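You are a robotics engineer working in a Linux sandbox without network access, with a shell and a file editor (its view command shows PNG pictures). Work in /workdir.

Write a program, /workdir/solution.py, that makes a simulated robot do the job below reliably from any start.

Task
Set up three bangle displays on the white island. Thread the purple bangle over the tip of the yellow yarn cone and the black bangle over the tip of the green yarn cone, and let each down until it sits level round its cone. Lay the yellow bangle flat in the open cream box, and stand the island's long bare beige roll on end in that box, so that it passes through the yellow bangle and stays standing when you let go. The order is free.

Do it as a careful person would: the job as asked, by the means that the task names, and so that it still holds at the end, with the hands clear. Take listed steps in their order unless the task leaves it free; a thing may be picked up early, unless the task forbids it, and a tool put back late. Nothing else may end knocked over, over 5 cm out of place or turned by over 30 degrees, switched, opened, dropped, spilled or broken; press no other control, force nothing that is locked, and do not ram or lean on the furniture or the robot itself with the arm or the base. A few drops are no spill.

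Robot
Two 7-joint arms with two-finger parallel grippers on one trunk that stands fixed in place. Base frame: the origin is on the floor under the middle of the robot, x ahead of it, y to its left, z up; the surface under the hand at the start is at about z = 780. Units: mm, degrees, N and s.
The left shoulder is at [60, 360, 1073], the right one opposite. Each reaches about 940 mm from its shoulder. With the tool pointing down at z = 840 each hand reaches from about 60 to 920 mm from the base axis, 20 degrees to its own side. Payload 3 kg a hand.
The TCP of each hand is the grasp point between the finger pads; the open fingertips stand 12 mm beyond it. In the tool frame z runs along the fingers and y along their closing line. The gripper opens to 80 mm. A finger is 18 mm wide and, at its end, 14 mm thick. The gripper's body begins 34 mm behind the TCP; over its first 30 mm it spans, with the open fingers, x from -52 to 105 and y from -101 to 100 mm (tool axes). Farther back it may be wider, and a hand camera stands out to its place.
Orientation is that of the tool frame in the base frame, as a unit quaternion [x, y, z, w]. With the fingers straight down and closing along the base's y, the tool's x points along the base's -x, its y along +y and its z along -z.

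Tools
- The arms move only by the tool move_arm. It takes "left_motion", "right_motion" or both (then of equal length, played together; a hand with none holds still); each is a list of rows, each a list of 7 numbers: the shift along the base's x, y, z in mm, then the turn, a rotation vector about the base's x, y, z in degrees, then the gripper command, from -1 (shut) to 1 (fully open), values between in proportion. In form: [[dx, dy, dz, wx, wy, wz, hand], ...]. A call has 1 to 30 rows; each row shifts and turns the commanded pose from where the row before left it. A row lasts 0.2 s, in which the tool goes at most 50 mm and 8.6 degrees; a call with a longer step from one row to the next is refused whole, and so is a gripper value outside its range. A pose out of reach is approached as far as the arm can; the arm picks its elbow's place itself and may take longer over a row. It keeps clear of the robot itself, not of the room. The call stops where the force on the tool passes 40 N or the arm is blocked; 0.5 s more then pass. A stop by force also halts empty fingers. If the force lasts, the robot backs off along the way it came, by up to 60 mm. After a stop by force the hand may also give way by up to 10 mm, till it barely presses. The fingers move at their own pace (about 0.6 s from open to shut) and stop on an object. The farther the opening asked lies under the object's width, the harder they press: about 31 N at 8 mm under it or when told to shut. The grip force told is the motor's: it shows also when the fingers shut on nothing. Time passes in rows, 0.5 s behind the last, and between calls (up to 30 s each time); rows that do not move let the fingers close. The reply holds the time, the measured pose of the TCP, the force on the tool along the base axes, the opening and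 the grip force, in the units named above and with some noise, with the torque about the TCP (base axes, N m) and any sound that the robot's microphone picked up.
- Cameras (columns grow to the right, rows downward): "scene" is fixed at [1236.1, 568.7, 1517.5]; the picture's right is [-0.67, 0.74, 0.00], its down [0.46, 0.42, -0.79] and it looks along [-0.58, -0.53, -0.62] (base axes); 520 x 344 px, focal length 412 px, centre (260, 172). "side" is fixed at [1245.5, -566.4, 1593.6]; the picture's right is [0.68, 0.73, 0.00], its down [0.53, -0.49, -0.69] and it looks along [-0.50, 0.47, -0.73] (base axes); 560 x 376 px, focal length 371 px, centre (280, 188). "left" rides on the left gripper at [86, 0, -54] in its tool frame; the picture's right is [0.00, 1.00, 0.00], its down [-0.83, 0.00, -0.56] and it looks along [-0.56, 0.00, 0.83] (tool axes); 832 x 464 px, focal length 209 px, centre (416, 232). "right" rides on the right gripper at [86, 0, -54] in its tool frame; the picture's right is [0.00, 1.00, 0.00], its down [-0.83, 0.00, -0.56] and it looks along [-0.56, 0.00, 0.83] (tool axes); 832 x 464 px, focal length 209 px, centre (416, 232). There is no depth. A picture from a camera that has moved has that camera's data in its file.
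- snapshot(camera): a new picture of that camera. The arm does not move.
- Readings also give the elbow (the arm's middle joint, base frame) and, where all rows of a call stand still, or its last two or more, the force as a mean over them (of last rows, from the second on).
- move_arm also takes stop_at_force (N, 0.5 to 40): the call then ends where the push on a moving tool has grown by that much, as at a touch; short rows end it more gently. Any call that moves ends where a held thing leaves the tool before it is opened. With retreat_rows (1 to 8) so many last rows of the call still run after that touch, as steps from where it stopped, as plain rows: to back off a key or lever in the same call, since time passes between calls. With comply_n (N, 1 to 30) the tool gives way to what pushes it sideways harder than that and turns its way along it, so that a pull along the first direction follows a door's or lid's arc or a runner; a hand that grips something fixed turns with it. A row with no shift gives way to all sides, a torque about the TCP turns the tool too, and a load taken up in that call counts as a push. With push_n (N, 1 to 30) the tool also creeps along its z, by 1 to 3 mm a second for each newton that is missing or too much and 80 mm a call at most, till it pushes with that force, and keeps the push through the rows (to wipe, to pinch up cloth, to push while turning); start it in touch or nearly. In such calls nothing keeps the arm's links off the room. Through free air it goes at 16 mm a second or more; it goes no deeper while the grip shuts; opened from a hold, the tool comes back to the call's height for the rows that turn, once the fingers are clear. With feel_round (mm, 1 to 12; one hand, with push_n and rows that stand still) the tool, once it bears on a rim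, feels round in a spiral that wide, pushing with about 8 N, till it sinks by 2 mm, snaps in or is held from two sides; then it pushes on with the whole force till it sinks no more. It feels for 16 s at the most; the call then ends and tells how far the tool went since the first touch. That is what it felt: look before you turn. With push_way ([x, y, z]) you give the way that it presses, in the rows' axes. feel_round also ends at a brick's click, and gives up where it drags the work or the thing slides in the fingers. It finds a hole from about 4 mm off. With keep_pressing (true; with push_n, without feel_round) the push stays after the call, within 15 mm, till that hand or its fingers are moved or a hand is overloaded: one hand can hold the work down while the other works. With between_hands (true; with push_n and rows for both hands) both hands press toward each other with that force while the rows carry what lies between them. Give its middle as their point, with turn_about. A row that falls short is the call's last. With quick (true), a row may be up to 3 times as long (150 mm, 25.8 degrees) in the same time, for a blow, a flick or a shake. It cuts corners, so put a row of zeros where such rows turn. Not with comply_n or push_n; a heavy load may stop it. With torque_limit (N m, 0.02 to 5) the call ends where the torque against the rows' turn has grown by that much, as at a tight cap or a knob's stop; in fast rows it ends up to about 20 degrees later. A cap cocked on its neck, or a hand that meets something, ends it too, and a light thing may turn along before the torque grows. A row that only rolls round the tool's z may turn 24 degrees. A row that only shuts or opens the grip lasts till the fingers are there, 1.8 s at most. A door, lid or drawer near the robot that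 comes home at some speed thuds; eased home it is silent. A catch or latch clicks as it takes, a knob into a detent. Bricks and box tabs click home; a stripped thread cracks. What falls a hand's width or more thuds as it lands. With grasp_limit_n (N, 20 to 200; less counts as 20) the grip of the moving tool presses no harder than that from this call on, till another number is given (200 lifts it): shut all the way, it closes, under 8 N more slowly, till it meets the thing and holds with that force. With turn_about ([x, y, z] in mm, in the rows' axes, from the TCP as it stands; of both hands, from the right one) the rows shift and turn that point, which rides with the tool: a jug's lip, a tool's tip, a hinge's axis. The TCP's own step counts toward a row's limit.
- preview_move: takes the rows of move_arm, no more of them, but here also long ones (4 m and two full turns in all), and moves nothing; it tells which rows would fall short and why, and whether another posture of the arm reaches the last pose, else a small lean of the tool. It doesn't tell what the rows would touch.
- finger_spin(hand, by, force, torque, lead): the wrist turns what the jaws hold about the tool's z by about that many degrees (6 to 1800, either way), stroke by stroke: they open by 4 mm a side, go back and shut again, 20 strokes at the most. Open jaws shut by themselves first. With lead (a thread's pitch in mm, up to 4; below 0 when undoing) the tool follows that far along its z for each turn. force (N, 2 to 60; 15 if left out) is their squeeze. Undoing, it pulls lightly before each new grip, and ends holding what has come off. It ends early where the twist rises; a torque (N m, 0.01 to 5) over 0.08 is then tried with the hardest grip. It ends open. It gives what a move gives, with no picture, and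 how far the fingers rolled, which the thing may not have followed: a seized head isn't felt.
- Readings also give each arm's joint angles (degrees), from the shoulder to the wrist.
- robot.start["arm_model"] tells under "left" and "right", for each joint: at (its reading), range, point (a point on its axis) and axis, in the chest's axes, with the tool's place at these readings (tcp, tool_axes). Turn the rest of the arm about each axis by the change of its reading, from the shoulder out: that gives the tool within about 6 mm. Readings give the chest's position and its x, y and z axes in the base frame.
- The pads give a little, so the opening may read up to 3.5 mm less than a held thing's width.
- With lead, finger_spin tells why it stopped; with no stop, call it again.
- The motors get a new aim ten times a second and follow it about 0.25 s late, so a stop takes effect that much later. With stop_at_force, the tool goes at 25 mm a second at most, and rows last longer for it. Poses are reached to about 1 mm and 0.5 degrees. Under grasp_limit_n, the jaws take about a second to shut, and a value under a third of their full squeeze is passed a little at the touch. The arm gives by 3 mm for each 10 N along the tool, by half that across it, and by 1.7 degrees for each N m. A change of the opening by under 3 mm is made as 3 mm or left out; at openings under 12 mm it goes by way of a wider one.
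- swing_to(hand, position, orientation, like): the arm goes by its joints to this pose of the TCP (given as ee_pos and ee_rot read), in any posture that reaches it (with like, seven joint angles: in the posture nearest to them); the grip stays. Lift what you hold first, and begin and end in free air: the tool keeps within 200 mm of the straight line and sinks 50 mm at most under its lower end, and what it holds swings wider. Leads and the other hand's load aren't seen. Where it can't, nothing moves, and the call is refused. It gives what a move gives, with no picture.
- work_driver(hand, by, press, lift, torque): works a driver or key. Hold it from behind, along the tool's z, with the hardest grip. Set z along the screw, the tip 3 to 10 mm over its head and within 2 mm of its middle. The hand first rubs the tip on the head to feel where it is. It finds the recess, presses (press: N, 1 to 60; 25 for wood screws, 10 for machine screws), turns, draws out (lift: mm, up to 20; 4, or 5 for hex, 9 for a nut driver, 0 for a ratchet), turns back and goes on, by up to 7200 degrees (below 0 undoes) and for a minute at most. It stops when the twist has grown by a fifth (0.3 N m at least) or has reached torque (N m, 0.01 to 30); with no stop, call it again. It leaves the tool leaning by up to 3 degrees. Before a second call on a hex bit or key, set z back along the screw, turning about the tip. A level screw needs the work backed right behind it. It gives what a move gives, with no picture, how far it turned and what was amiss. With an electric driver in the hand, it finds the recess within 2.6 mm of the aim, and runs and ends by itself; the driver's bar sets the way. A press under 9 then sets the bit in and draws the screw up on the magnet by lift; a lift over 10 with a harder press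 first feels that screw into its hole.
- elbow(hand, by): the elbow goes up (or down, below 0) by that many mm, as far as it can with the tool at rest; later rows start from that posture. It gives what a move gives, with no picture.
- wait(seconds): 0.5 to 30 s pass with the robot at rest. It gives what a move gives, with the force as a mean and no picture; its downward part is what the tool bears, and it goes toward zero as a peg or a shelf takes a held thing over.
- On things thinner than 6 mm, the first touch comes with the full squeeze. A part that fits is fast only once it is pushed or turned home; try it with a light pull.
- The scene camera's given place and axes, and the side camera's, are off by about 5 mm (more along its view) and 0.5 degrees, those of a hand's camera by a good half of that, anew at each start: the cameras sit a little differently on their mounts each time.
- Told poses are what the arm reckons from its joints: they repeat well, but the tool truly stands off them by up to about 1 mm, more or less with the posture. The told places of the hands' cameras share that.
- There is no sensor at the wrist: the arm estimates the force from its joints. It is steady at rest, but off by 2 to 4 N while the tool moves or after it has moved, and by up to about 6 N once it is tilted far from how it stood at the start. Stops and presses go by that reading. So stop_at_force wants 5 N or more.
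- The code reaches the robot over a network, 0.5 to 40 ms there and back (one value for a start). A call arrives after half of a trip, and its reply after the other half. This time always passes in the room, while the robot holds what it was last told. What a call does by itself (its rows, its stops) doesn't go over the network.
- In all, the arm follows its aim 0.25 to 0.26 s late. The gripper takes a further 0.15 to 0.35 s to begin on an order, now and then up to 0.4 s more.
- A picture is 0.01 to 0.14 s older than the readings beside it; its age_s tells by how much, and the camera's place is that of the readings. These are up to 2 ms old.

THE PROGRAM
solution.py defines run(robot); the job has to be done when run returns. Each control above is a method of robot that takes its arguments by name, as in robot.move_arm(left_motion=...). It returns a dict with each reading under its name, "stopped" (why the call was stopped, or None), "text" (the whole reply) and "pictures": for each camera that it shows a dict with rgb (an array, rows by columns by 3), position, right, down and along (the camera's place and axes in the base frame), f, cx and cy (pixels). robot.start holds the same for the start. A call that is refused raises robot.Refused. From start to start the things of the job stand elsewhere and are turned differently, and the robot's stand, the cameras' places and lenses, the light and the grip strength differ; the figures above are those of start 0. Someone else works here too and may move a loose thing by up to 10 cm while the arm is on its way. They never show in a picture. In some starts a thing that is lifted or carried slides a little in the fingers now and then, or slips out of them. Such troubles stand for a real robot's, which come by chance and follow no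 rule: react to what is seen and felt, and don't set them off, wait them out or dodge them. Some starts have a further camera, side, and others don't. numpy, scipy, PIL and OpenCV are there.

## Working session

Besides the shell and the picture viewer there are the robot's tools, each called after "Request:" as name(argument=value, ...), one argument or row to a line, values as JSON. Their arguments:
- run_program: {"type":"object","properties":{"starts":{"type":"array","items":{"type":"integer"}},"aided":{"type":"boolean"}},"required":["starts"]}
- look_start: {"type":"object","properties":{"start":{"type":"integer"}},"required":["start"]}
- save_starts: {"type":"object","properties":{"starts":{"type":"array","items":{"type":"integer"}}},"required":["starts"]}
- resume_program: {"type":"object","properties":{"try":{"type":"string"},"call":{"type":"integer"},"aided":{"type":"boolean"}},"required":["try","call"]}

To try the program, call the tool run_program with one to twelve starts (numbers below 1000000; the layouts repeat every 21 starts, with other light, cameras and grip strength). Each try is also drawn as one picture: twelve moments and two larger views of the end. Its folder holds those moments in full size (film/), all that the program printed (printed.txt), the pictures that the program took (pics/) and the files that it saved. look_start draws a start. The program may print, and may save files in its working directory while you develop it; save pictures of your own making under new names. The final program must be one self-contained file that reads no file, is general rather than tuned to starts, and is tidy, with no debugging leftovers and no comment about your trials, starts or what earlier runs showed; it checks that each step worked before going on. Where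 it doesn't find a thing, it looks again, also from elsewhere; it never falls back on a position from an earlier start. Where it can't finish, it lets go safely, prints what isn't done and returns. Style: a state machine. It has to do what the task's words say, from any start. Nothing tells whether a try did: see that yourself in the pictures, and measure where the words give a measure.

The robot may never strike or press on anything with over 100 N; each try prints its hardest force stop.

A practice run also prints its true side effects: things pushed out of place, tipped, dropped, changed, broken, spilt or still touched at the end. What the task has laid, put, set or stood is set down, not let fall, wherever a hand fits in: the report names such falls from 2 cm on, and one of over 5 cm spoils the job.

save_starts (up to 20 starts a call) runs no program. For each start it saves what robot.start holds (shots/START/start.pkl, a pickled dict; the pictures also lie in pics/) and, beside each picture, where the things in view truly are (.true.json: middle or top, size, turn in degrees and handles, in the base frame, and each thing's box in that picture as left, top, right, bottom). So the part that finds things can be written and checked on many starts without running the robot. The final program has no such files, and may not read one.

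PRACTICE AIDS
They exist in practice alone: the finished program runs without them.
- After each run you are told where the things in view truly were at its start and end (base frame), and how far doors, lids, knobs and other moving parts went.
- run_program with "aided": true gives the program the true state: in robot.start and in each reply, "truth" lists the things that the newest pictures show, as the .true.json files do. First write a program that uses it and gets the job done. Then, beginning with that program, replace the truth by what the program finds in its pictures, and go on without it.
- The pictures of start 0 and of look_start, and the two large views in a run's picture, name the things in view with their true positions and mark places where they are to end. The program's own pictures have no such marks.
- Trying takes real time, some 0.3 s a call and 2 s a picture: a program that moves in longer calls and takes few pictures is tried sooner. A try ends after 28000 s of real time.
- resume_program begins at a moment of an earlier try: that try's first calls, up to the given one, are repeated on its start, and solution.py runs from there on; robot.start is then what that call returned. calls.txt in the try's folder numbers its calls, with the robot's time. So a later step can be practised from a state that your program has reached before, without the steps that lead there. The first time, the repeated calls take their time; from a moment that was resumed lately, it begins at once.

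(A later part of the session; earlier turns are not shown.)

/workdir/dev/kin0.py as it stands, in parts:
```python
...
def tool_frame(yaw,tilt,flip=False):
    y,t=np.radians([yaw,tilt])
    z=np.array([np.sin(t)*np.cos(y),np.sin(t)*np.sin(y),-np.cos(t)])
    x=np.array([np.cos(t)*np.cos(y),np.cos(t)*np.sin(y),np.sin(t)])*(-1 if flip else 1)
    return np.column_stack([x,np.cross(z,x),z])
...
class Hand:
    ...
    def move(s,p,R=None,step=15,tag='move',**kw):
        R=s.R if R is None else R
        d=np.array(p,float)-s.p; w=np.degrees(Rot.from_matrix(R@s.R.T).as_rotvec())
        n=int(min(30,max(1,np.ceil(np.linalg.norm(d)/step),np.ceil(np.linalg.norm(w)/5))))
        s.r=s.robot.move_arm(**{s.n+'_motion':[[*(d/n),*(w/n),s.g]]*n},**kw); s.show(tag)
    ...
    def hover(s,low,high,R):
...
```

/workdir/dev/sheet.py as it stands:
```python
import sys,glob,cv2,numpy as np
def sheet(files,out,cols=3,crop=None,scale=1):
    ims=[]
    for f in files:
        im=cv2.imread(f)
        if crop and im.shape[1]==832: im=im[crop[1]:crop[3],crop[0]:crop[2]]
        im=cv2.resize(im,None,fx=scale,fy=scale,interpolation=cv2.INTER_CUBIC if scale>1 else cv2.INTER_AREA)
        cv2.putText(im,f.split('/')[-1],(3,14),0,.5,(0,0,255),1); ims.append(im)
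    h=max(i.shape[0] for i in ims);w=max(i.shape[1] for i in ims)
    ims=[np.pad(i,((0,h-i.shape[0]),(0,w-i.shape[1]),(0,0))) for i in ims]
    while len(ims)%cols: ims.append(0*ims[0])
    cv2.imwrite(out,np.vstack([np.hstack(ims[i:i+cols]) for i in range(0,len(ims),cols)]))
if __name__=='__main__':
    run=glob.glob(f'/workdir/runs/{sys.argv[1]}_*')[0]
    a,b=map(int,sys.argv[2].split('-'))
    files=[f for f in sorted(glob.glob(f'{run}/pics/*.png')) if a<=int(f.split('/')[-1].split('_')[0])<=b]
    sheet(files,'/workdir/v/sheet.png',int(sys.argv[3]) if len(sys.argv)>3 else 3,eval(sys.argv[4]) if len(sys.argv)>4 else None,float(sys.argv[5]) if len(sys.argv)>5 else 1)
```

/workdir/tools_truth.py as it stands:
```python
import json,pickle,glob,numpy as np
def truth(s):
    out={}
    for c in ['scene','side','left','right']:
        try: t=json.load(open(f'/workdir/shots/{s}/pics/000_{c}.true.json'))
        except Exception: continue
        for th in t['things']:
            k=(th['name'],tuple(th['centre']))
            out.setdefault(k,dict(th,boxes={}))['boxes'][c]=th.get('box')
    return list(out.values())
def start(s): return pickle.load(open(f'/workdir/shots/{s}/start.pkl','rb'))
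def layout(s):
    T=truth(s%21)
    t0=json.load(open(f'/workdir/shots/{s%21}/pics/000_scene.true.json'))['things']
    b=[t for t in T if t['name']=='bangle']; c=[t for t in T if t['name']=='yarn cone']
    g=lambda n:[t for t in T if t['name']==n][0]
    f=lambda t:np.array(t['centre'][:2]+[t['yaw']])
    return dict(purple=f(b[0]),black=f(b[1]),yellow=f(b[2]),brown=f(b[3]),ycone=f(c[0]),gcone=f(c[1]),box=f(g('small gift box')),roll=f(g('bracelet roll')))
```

View /workdir/v/sheet.png

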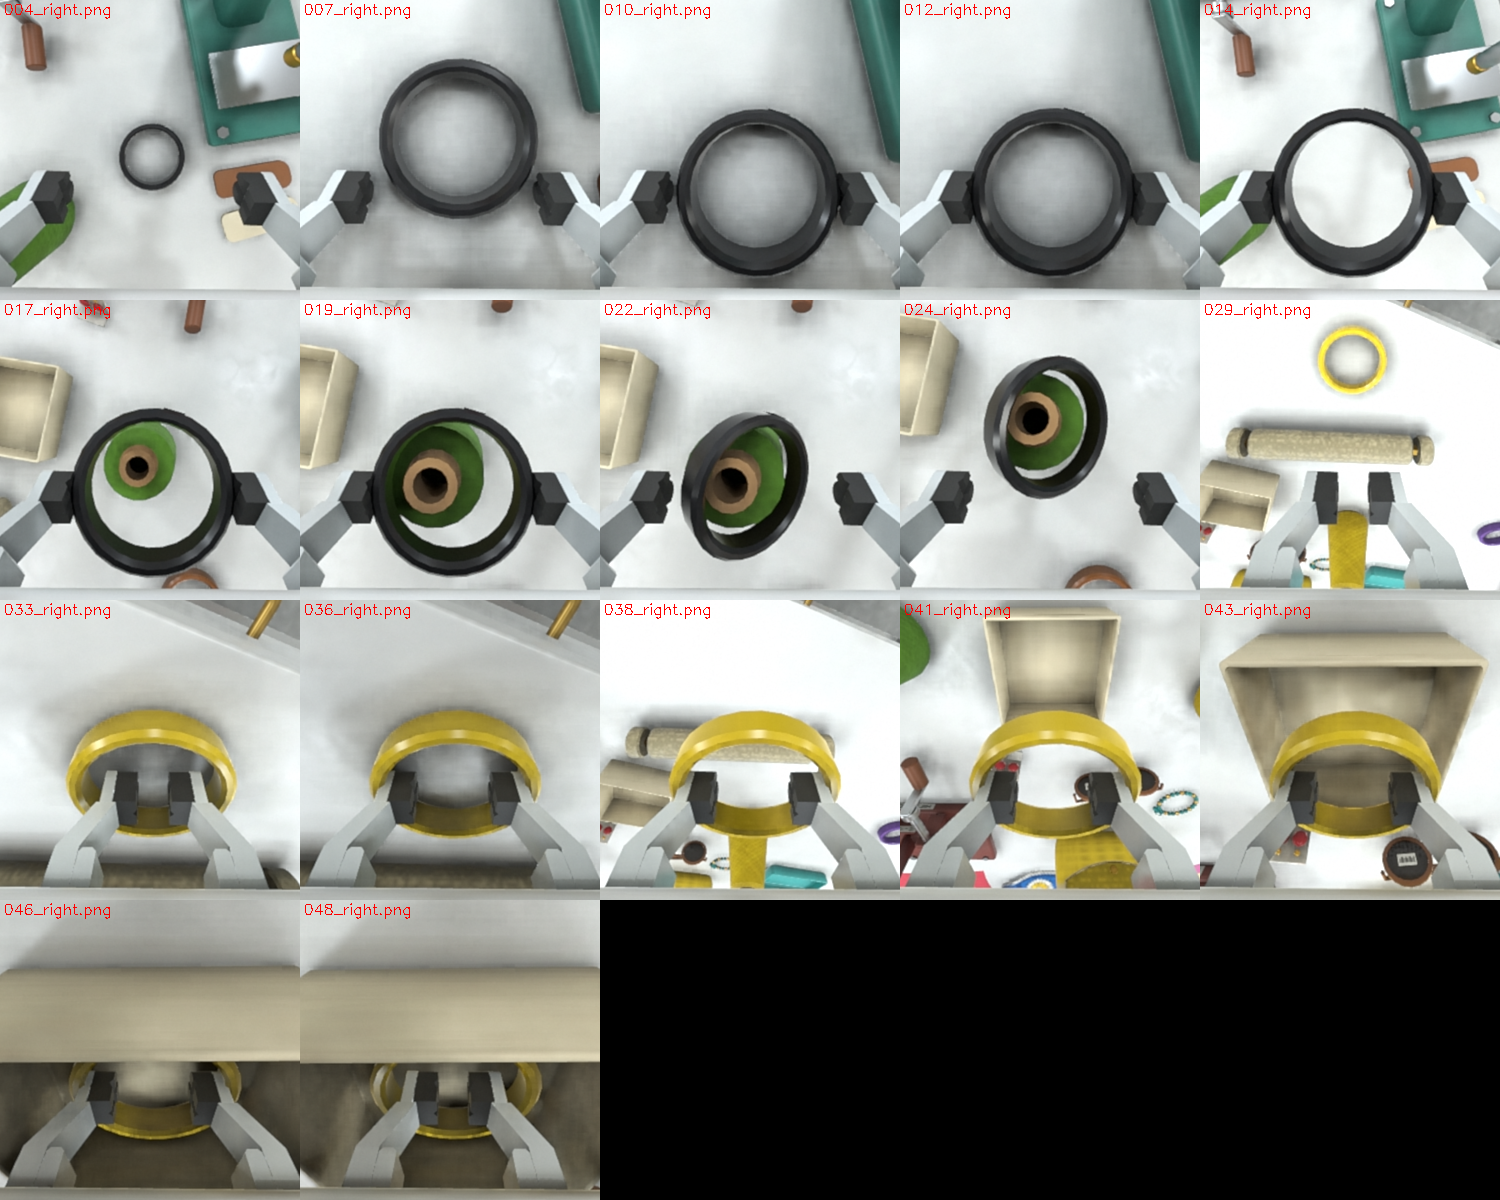

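```bash
cd /workdir; cat > /tmp/c.py <<'E'
import sys; sys.path[:0]=['/workdir','/workdir/dev']
from tools_truth import *; import cv2
from scipy.spatial.transform import Rotation as Rot
ims=[];rel=[]
for s in range(40):
    d=start(s)
    for h in('left','right'):
        p=d['pictures'][h]; ims.append(p['rgb'])
        R=Rot.from_quat(d[h+'_ee_rot']).as_matrix()
        rel.append(np.r_[R.T@(p['position']-d[h+'_ee_pos']),R.T@p['along'],p['f']])
print(np.mean(rel,0).round(3),np.std(rel,0).round(3))
print(set(t['foot_top_z'][0] for s in range(40) for t in truth(s) if 'foot_top_z' in t))
ims=np.array(ims)
t=[cv2.resize(i[275:365,280:552],None,fx=1.4,fy=1.4) for i in ims[:28]]
top=np.vstack([np.hstack(t[i*4:i*4+4]) for i in range(7)])
m=cv2.resize(np.median(ims,0).astype(np.uint8)[260:464,170:662],None,fx=3,fy=3,interpolation=cv2.INTER_CUBIC)
m=np.pad(m,((0,0),(0,top.shape[1]-m.shape[1]),(0,0)))
cv2.imwrite('v/pads.png',np.vstack([top,m])[:,:,::-1])
E
python3 /tmp/c.py
```

```text
[ 8.6286e+01 -7.4000e-02 -5.3885e+01 -5.6200e-01  0.0000e+00  8.2700e-01
  2.0900e+02] [0.555 0.482 0.252 0.001 0.001 0.001 0.   ]
{780.0}
```

View /workdir/v/pads.png

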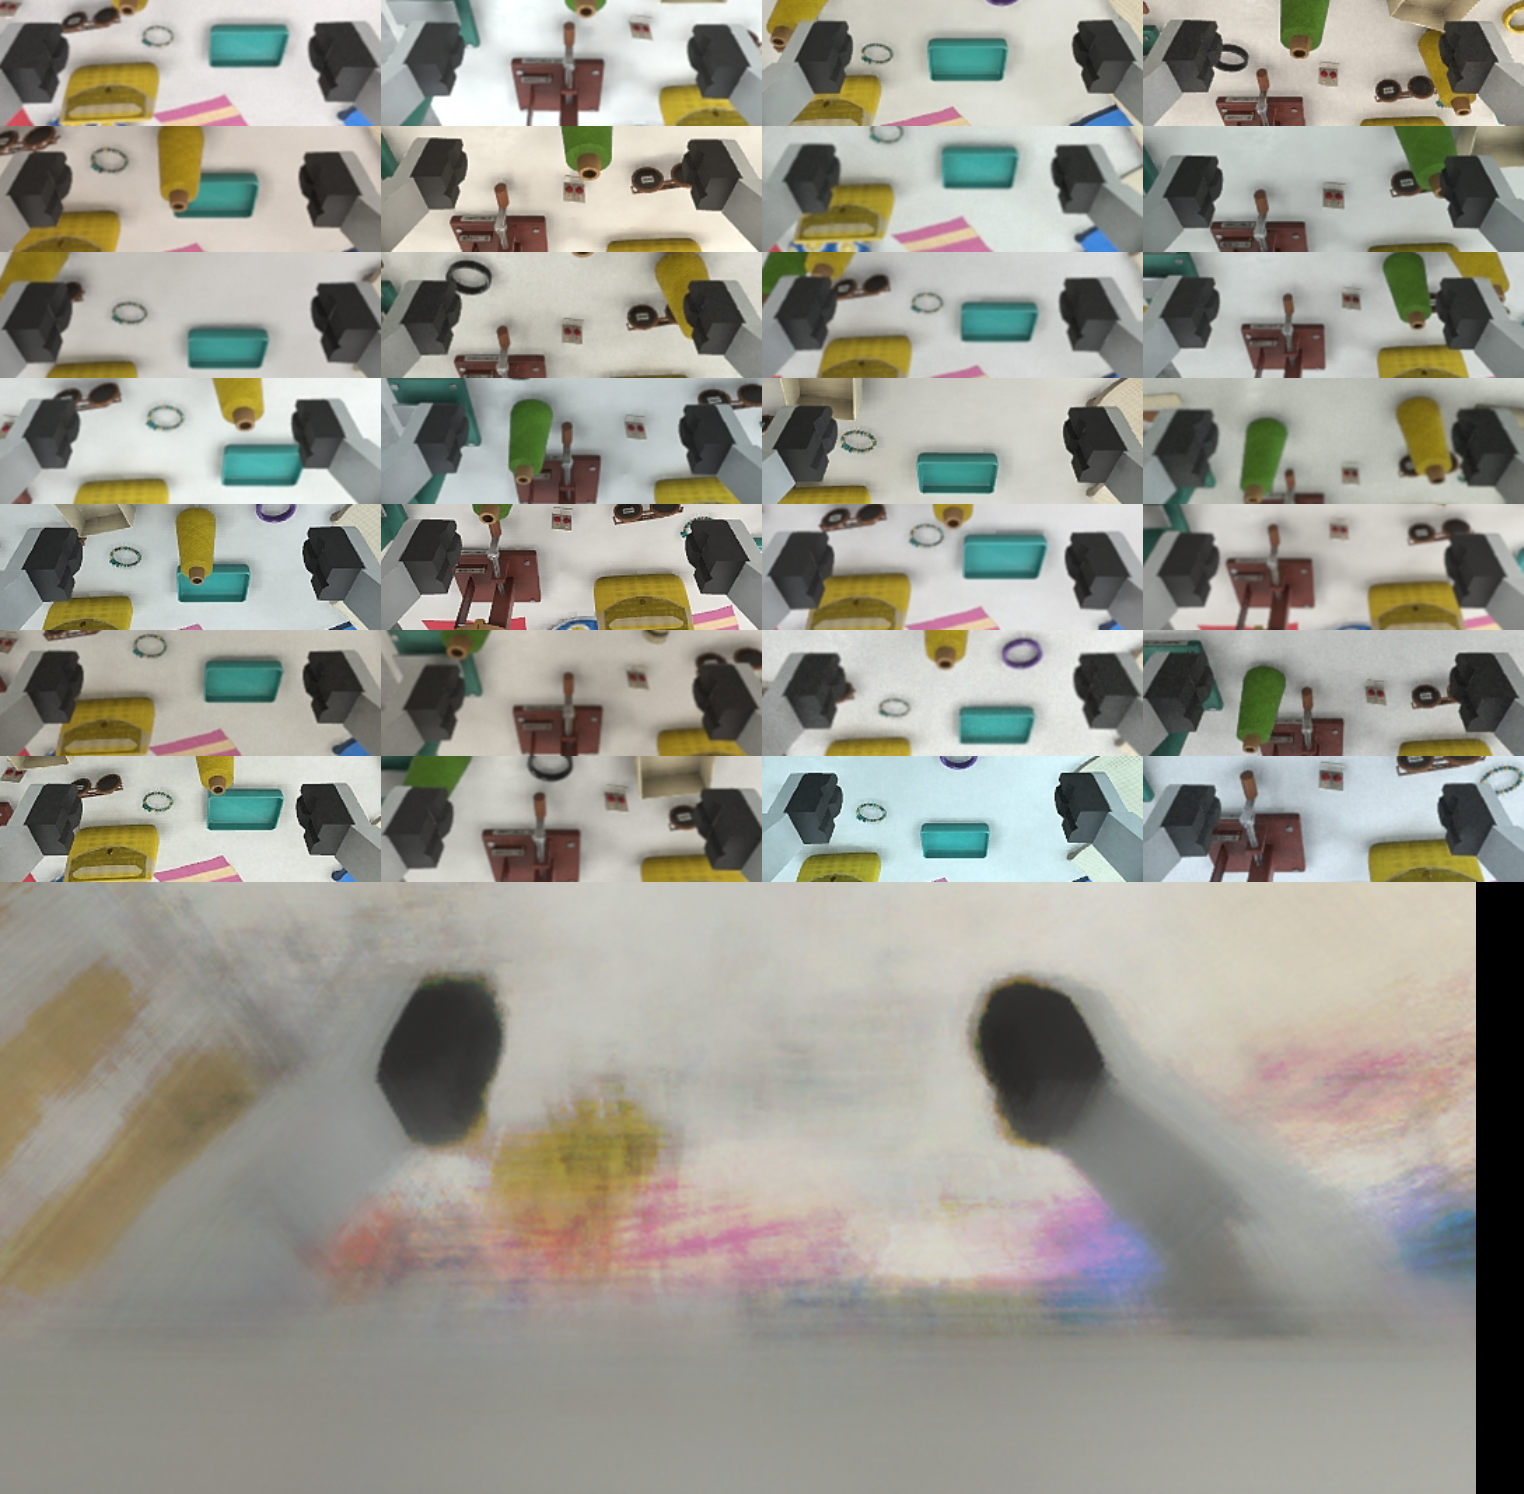

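```bash
cd /workdir; cat dev/kin0.py > solution.py; cat >> solution.py <<'E'
def run(robot):
    hs=[Hand(robot,'left'),Hand(robot,'right')]
    log=[dict(cam=c,pic=p,read={k:v for k,v in robot.start.items() if k!='pictures'}) for c,p in robot.start['pictures'].items()]
    def snap(c,r):
        s=robot.snapshot(camera=c); log.append(dict(cam=c,pic=s['pictures'][c],read=r))
    for h,sg in zip(hs,(1,-1)):
        h.move([520,sg*300,1250],step=40)
    for x,y,yaw in ((790,430,15),(720,140,-20)):
        for h,sg in zip(hs,(1,-1)):
            p=np.array([x,sg*y,1250.]); h.hover(p,p,tool_frame(sg*yaw,34)); snap(h.n,h.r)
    pickle.dump(log,open('log.pkl','wb'))
E
```

```text
(no output)
```

Request:
run_program(
  starts=[105],
)

```text
start 105: the program ran to its end; ended at 16 s after 10 calls; force stops 0; side effects: none; picture: runs/007_start105/film.png
truly, at the start (base frame, mm): bangle middle [768.0, 373.0, 788.0], turned -121.0 degrees; yarn cone middle [837.0, 61.0, 847.0], turned -102.0 degrees; bangle middle [821.0, -458.0, 788.0], turned 64.0 degrees; yarn cone middle [778.0, -323.0, 847.0], turned 38.0 degrees; bangle middle [518.0, -50.0, 788.0], turned 95.0 degrees; small gift box middle [804.0, -147.0, 802.0], turned 91.0 degrees; bracelet roll middle [637.0, -35.0, 801.0], turned 107.0 degrees; bangle middle [615.0, -400.0, 788.0], turned -90.0 degrees; snap press lever middle [888.0, -590.0, 1100.0], turned to -0.0 degrees (shut 0.0, open 48.0)
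truly, at the end (base frame, mm): bangle middle [768.0, 373.0, 788.0], turned -121.0 degrees; yarn cone middle [837.0, 61.0, 847.0], turned -102.0 degrees; bangle middle [821.0, -458.0, 788.0], turned 64.0 degrees; yarn cone middle [778.0, -323.0, 847.0], turned 38.0 degrees; bangle middle [518.0, -50.0, 788.0], turned 95.0 degrees; small gift box middle [804.0, -147.0, 802.0], turned 91.0 degrees; bracelet roll middle [637.0, -35.0, 801.0], turned 107.0 degrees
truly, parts that move: snap press lever turns from 0 (shut) to 48 (open) degrees: -0 at the start, -0 to -0 on the way, -0 at the end; snap press ram slides from 0 (shut) to 40 (open) mm: -0 at the start, -0 to -0 on the way, -0 at the end
move 1.6 [520.3, 299.9, 1250.2] F [-0.8, -0.7, -0.7] w 80.0 0.0 [9.7, -16.9, -2.0, 110.5, -0.4, 86.3, 7.8] None []
move 3.1 [519.8, -299.9, 1250.2] F [1.0, -0.4, -1.2] w 80.0 0.0 [4.2, -17.1, 2.7, 110.7, 0.9, 86.1, 6.8] None []
plan [   2.   14.   -7.   87.   -6.   46. -167.] [  -4.   13.   -0.   87.   -8.   46. -166.]
hover 7.9 [789.9, 430.2, 1249.8] F [-1.3, 0.4, 1.3] w 80.0 0.1 [-6.1, 13.4, 1.8, 86.9, -8.3, 46.5, -165.6] None []
plan [   2.   13.   -7.   87.   -6.   46. -167.] [  -4.   13.   -0.   87.   -8.   46. -166.]
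hover 12.8 [790.0, -430.2, 1250.1] F [1.0, -0.9, -2.2] w 80.0 0.2 [-6.6, 13.4, 2.3, 86.8, -8.6, 46.6, -165.3] None []
plan [  24.    6.   -6.   97.    2.   43. -183.] [  18.    6.    0.   97.    1.   43. -182.]
hover 15.0 [720.3, 141.3, 1250.4] F [0.6, -0.6, 1.8] w 80.0 0.0 [16.8, 5.8, 1.4, 97.3, 1.1, 42.9, -182.2] None []
plan [  17.    6.    1.   97.    1.   43. -182.] [  11.    6.    7.   97.    0.   43. -182.]
hover 16.2 [719.3, -139.0, 1250.3] F [-0.7, -0.9, -0.6] w 80.0 0.0 [9.3, 5.8, 9.6, 97.4, -0.7, 42.7, -181.1] None []
```

```bash
cd /workdir; python3 dev/sheet.py 007 1-48 2
```

```text
(no output)
```

View /workdir/v/sheet.png

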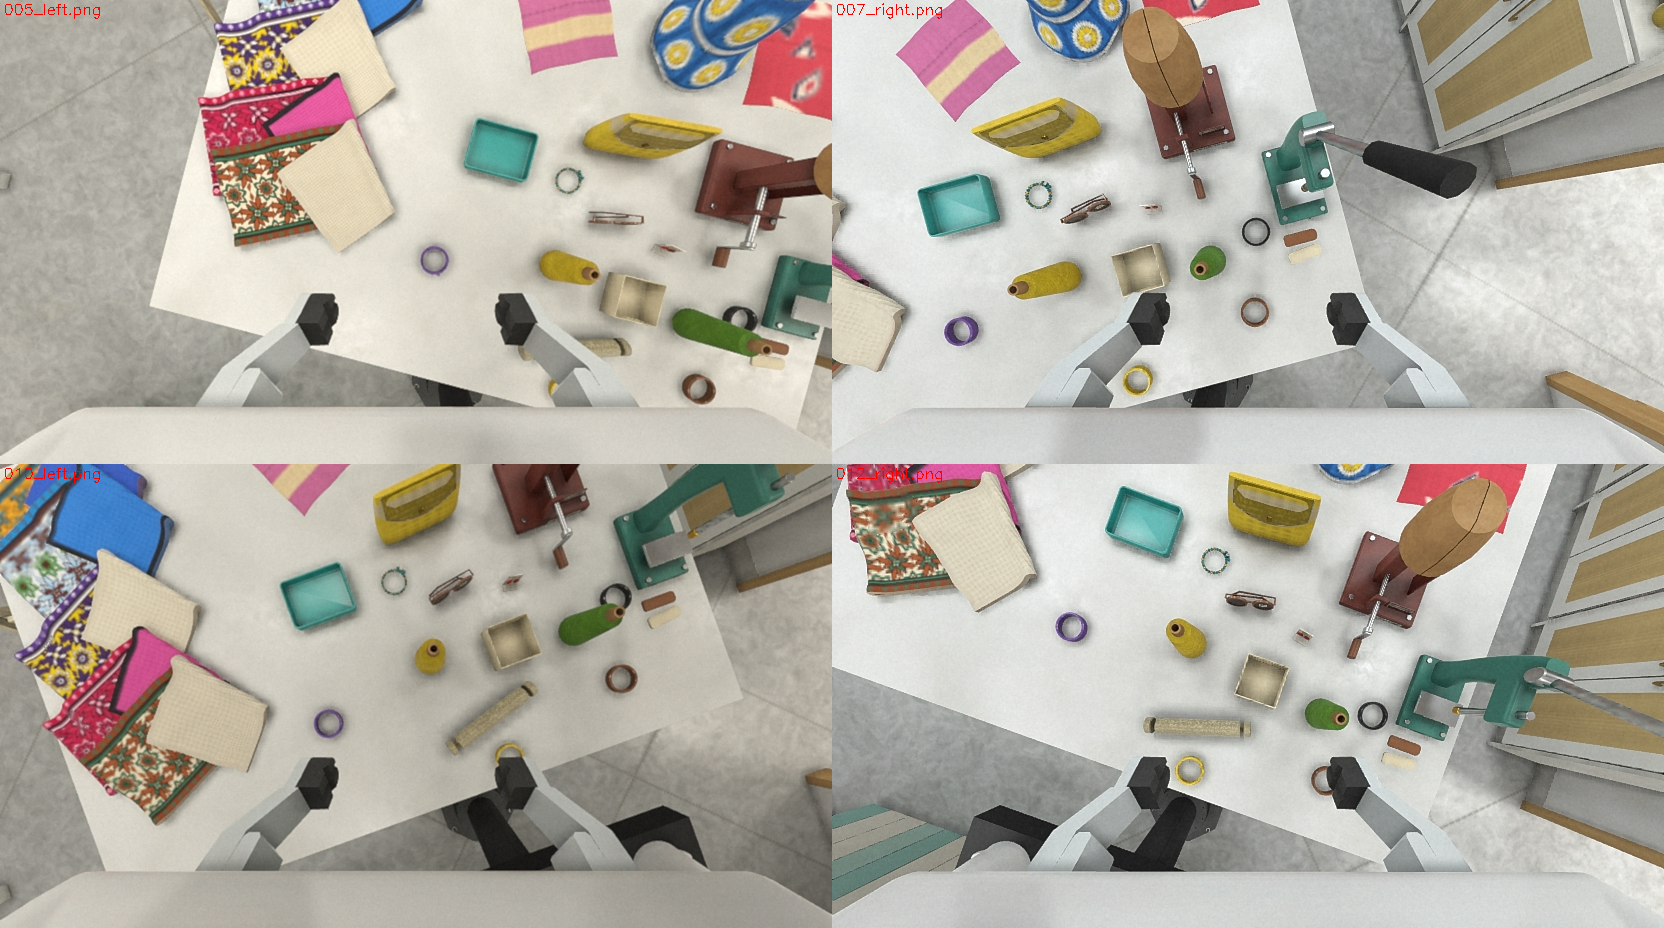

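```bash
cd /workdir; cat > /tmp/d.py <<'E'
import sys; sys.path[:0]=['/workdir','/workdir/dev']
from tools_truth import *; import cv2
def proj(c,P):
    d=P-c['position']; z=d@c['along']
    return np.stack([c['cx']-.5+c['f']*(d@c['right'])/z,c['cy']-.5+c['f']*(d@c['down'])/z],-1)
def white(rgb):
    px=rgb[::4,::4].reshape(-1,3).astype(float); px=px[px.max(1)<250]
    g=px.mean(1); px=px[g>np.percentile(g,50)]
    c=np.median(px/px.mean(1,keepdims=True),0)
    return c
a=np.linspace(0,2*np.pi,24,endpoint=False)
S={}
for s in range(40):
    d=start(s); L=layout(s)
    for h in ('left','right'):
        c=d['pictures'][h]; rgb=c['rgb']; w=white(rgb); im=rgb/w; lev=np.percentile(im.mean(2),80); im=(im/lev).astype(np.float32)
        hsv=cv2.cvtColor(im,cv2.COLOR_RGB2HSV)
        if s<6: print(s,h,w.round(3),lev.round())
        for k,v in L.items():
            o=np.r_[v[:2],780]; f=np.array([np.cos(np.radians(v[2])),np.sin(np.radians(v[2])),0]); g=np.cross([0,0,1],f)
            if 'cone' in k: P=np.array([o+[0,0,z] for z in range(20,80,4)])
            elif k=='box': P=np.array([o+f*i+g*j+[0,0,25] for i in range(-42,43,14) for j in range(-42,43,14)])
            elif k=='roll': P=np.array([o+f*i+g*j+[0,0,21] for i in range(-90,91,10) for j in (-8,0,8)])
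            else: P=o+np.stack([35*np.cos(a),35*np.sin(a),8+0*a],1)
            for kk,PP in [(k,P)]+([('shadow',o+np.stack([24*np.cos(a),24*np.sin(a),0*a],1)*.6)] if k in('black','yellow') else [])+([('boxshadow',np.array([o+f*i+g*j for i,j in ((64,0),(-64,0),(0,64),(0,-64))]))] if k=='box' else []):
                uv=proj(c,PP)
                if np.linalg.norm(o-c['position'])>520 or uv[:,1].max()>280 or uv.min()<2 or uv[:,0].max()>828: continue
                u=uv.round().astype(int); S.setdefault(kk,[]).append(hsv[u[:,1],u[:,0]])
for k,v in S.items():
    med=np.array([np.median(x,0) for x in v]); v=np.vstack(v)
    print(k,len(med),'H',np.percentile(v[:,0],[5,25,50,75,95]).round(),'S',np.percentile(v[:,1],[5,25,50,75,95]).round(2),'V',np.percentile(v[:,2],[5,25,50,75,95]).round(2),'| med range',med.min(0).round(2),med.max(0).round(2))
E
python3 /tmp/d.py
```

```text
0 left [1.019 0.997 0.984] 231.0
0 right [0.991 1.012 0.998] 253.0
1 left [1.017 1.015 0.968] 214.0
1 right [1.036 1.006 0.958] 210.0
2 left [1.053 0.998 0.948] 198.0
2 right [1.047 1.012 0.941] 225.0
3 left [0.99  1.019 0.991] 215.0
3 right [0.983 1.019 0.998] 196.0
4 left [1.016 1.004 0.98 ] 196.0
4 right [1.02  1.016 0.964] 205.0
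5 left [0.998 1.008 0.994] 207.0
5 right [0.988 1.014 0.998] 202.0
yellow 44 H [44. 46. 47. 48. 49.] S [0.16 0.48 0.6  0.68 0.75] V [0.57 0.74 0.88 0.96 1.06] | med range [44.66  0.31  0.6 ] [49.13  0.73  1.06]
shadow 73 H [ 27.  38.  46. 149. 286.] S [0.   0.01 0.03 0.04 0.07] V [0.69 0.76 0.8  0.84 0.91] | med range [31.09  0.    0.7 ] [246.4    0.37   0.94]
roll 59 H [41. 43. 44. 45. 46.] S [0.2  0.21 0.22 0.23 0.25] V [0.68 0.73 0.77 0.8  0.85] | med range [42.33  0.21  0.72] [44.79  0.26  0.83]
black 26 H [ 19.  85. 206. 239. 332.] S [0.01 0.02 0.03 0.05 0.1 ] V [0.17 0.22 0.28 0.4  0.75] | med range [5.067e+01 1.000e-02 2.100e-01] [2.5911e+02 7.0000e-02 7.5000e-01]
brown 37 H [16. 21. 22. 23. 26.] S [0.06 0.26 0.4  0.48 0.55] V [0.38 0.5  0.58 0.65 0.83] | med range [20.35  0.11  0.42] [24.06  0.56  0.67]
gcone 18 H [88. 89. 90. 91. 92.] S [0.6  0.62 0.63 0.65 0.67] V [0.41 0.44 0.46 0.48 0.53] | med range [88.18  0.6   0.41] [91.49  0.65  0.56]
box 33 H [37. 40. 41. 42. 44.] S [0.19 0.21 0.23 0.25 0.27] V [0.47 0.6  0.7  0.82 0.92] | med range [40.03  0.21  0.65] [42.17  0.26  0.77]
boxshadow 34 H [27. 39. 41. 44. 60.] S [0.02 0.03 0.17 0.25 0.27] V [0.52 0.62 0.66 0.7  0.78] | med range [33.21  0.1   0.58] [50.07  0.26  0.74]
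purple 26 H [261. 264. 266. 267. 270.] S [0.11 0.29 0.38 0.43 0.47] V [0.39 0.54 0.64 0.71 0.85] | med range [2.628e+02 1.500e-01 4.600e-01] [268.27   0.45   0.87]
ycone 16 H [48. 48. 49. 49. 50.] S [0.76 0.78 0.79 0.81 0.83] V [0.66 0.69 0.72 0.75 0.8 ] | med range [47.87  0.77  0.68] [49.37  0.83  0.78]
```

```bash
cd /workdir; cat > /tmp/e.py <<'E'
import sys; sys.path[:0]=['/workdir','/workdir/dev']
from tools_truth import *; import cv2
C=[]
for s in range(40):
    d=start(s)
    for h in ('left','right'):
        rgb=d['pictures'][h]['rgb'].astype(np.float32); g=rgb.max(2); lev=np.percentile(rgb.mean(2),80)
        dark=((g/lev<0.42)&((g-rgb.min(2))/lev<0.1)).astype(np.uint8)
        dark=cv2.morphologyEx(dark,cv2.MORPH_OPEN,np.ones((5,5),np.uint8))
        n,lab,st,cen=cv2.connectedComponentsWithStats(dark)
        r=[]
        for u in (318,514):
            i=1+np.argmin(np.linalg.norm(cen[1:]-[u,318],axis=1)+100*(st[1:,4]<800)); r+=[*cen[i],st[i,4]]
        C.append(r)
C=np.array(C); np.set_printoptions(suppress=True,precision=2)
ok=(np.abs(C[:,2]/C[:,5]-1)<.09)
print(ok.sum(),C[ok].mean(0),C[ok].std(0)); c=C[ok]
print('mid',((c[:,0]+c[:,3])/2).mean(),((c[:,0]+c[:,3])/2).std(),'sep',(c[:,3]-c[:,0]).mean(),(c[:,3]-c[:,0]).std(),'dv',(c[:,4]-c[:,1]).std())
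print(np.percentile(c[:,2],[0,10,50,90,100]))
E
python3 /tmp/e.py
```

```text
64 [ 315.66  318.5  1653.55  516.52  318.82 1662.2 ] [  5.12   4.74 169.93   6.04   4.69 175.17]
mid 416.0885605564721 3.833851561789173 sep 200.8594321103961 8.15052398141077 dv 1.0768253019039842
[1371.  1460.4 1644.5 1918.8 2042. ]
```

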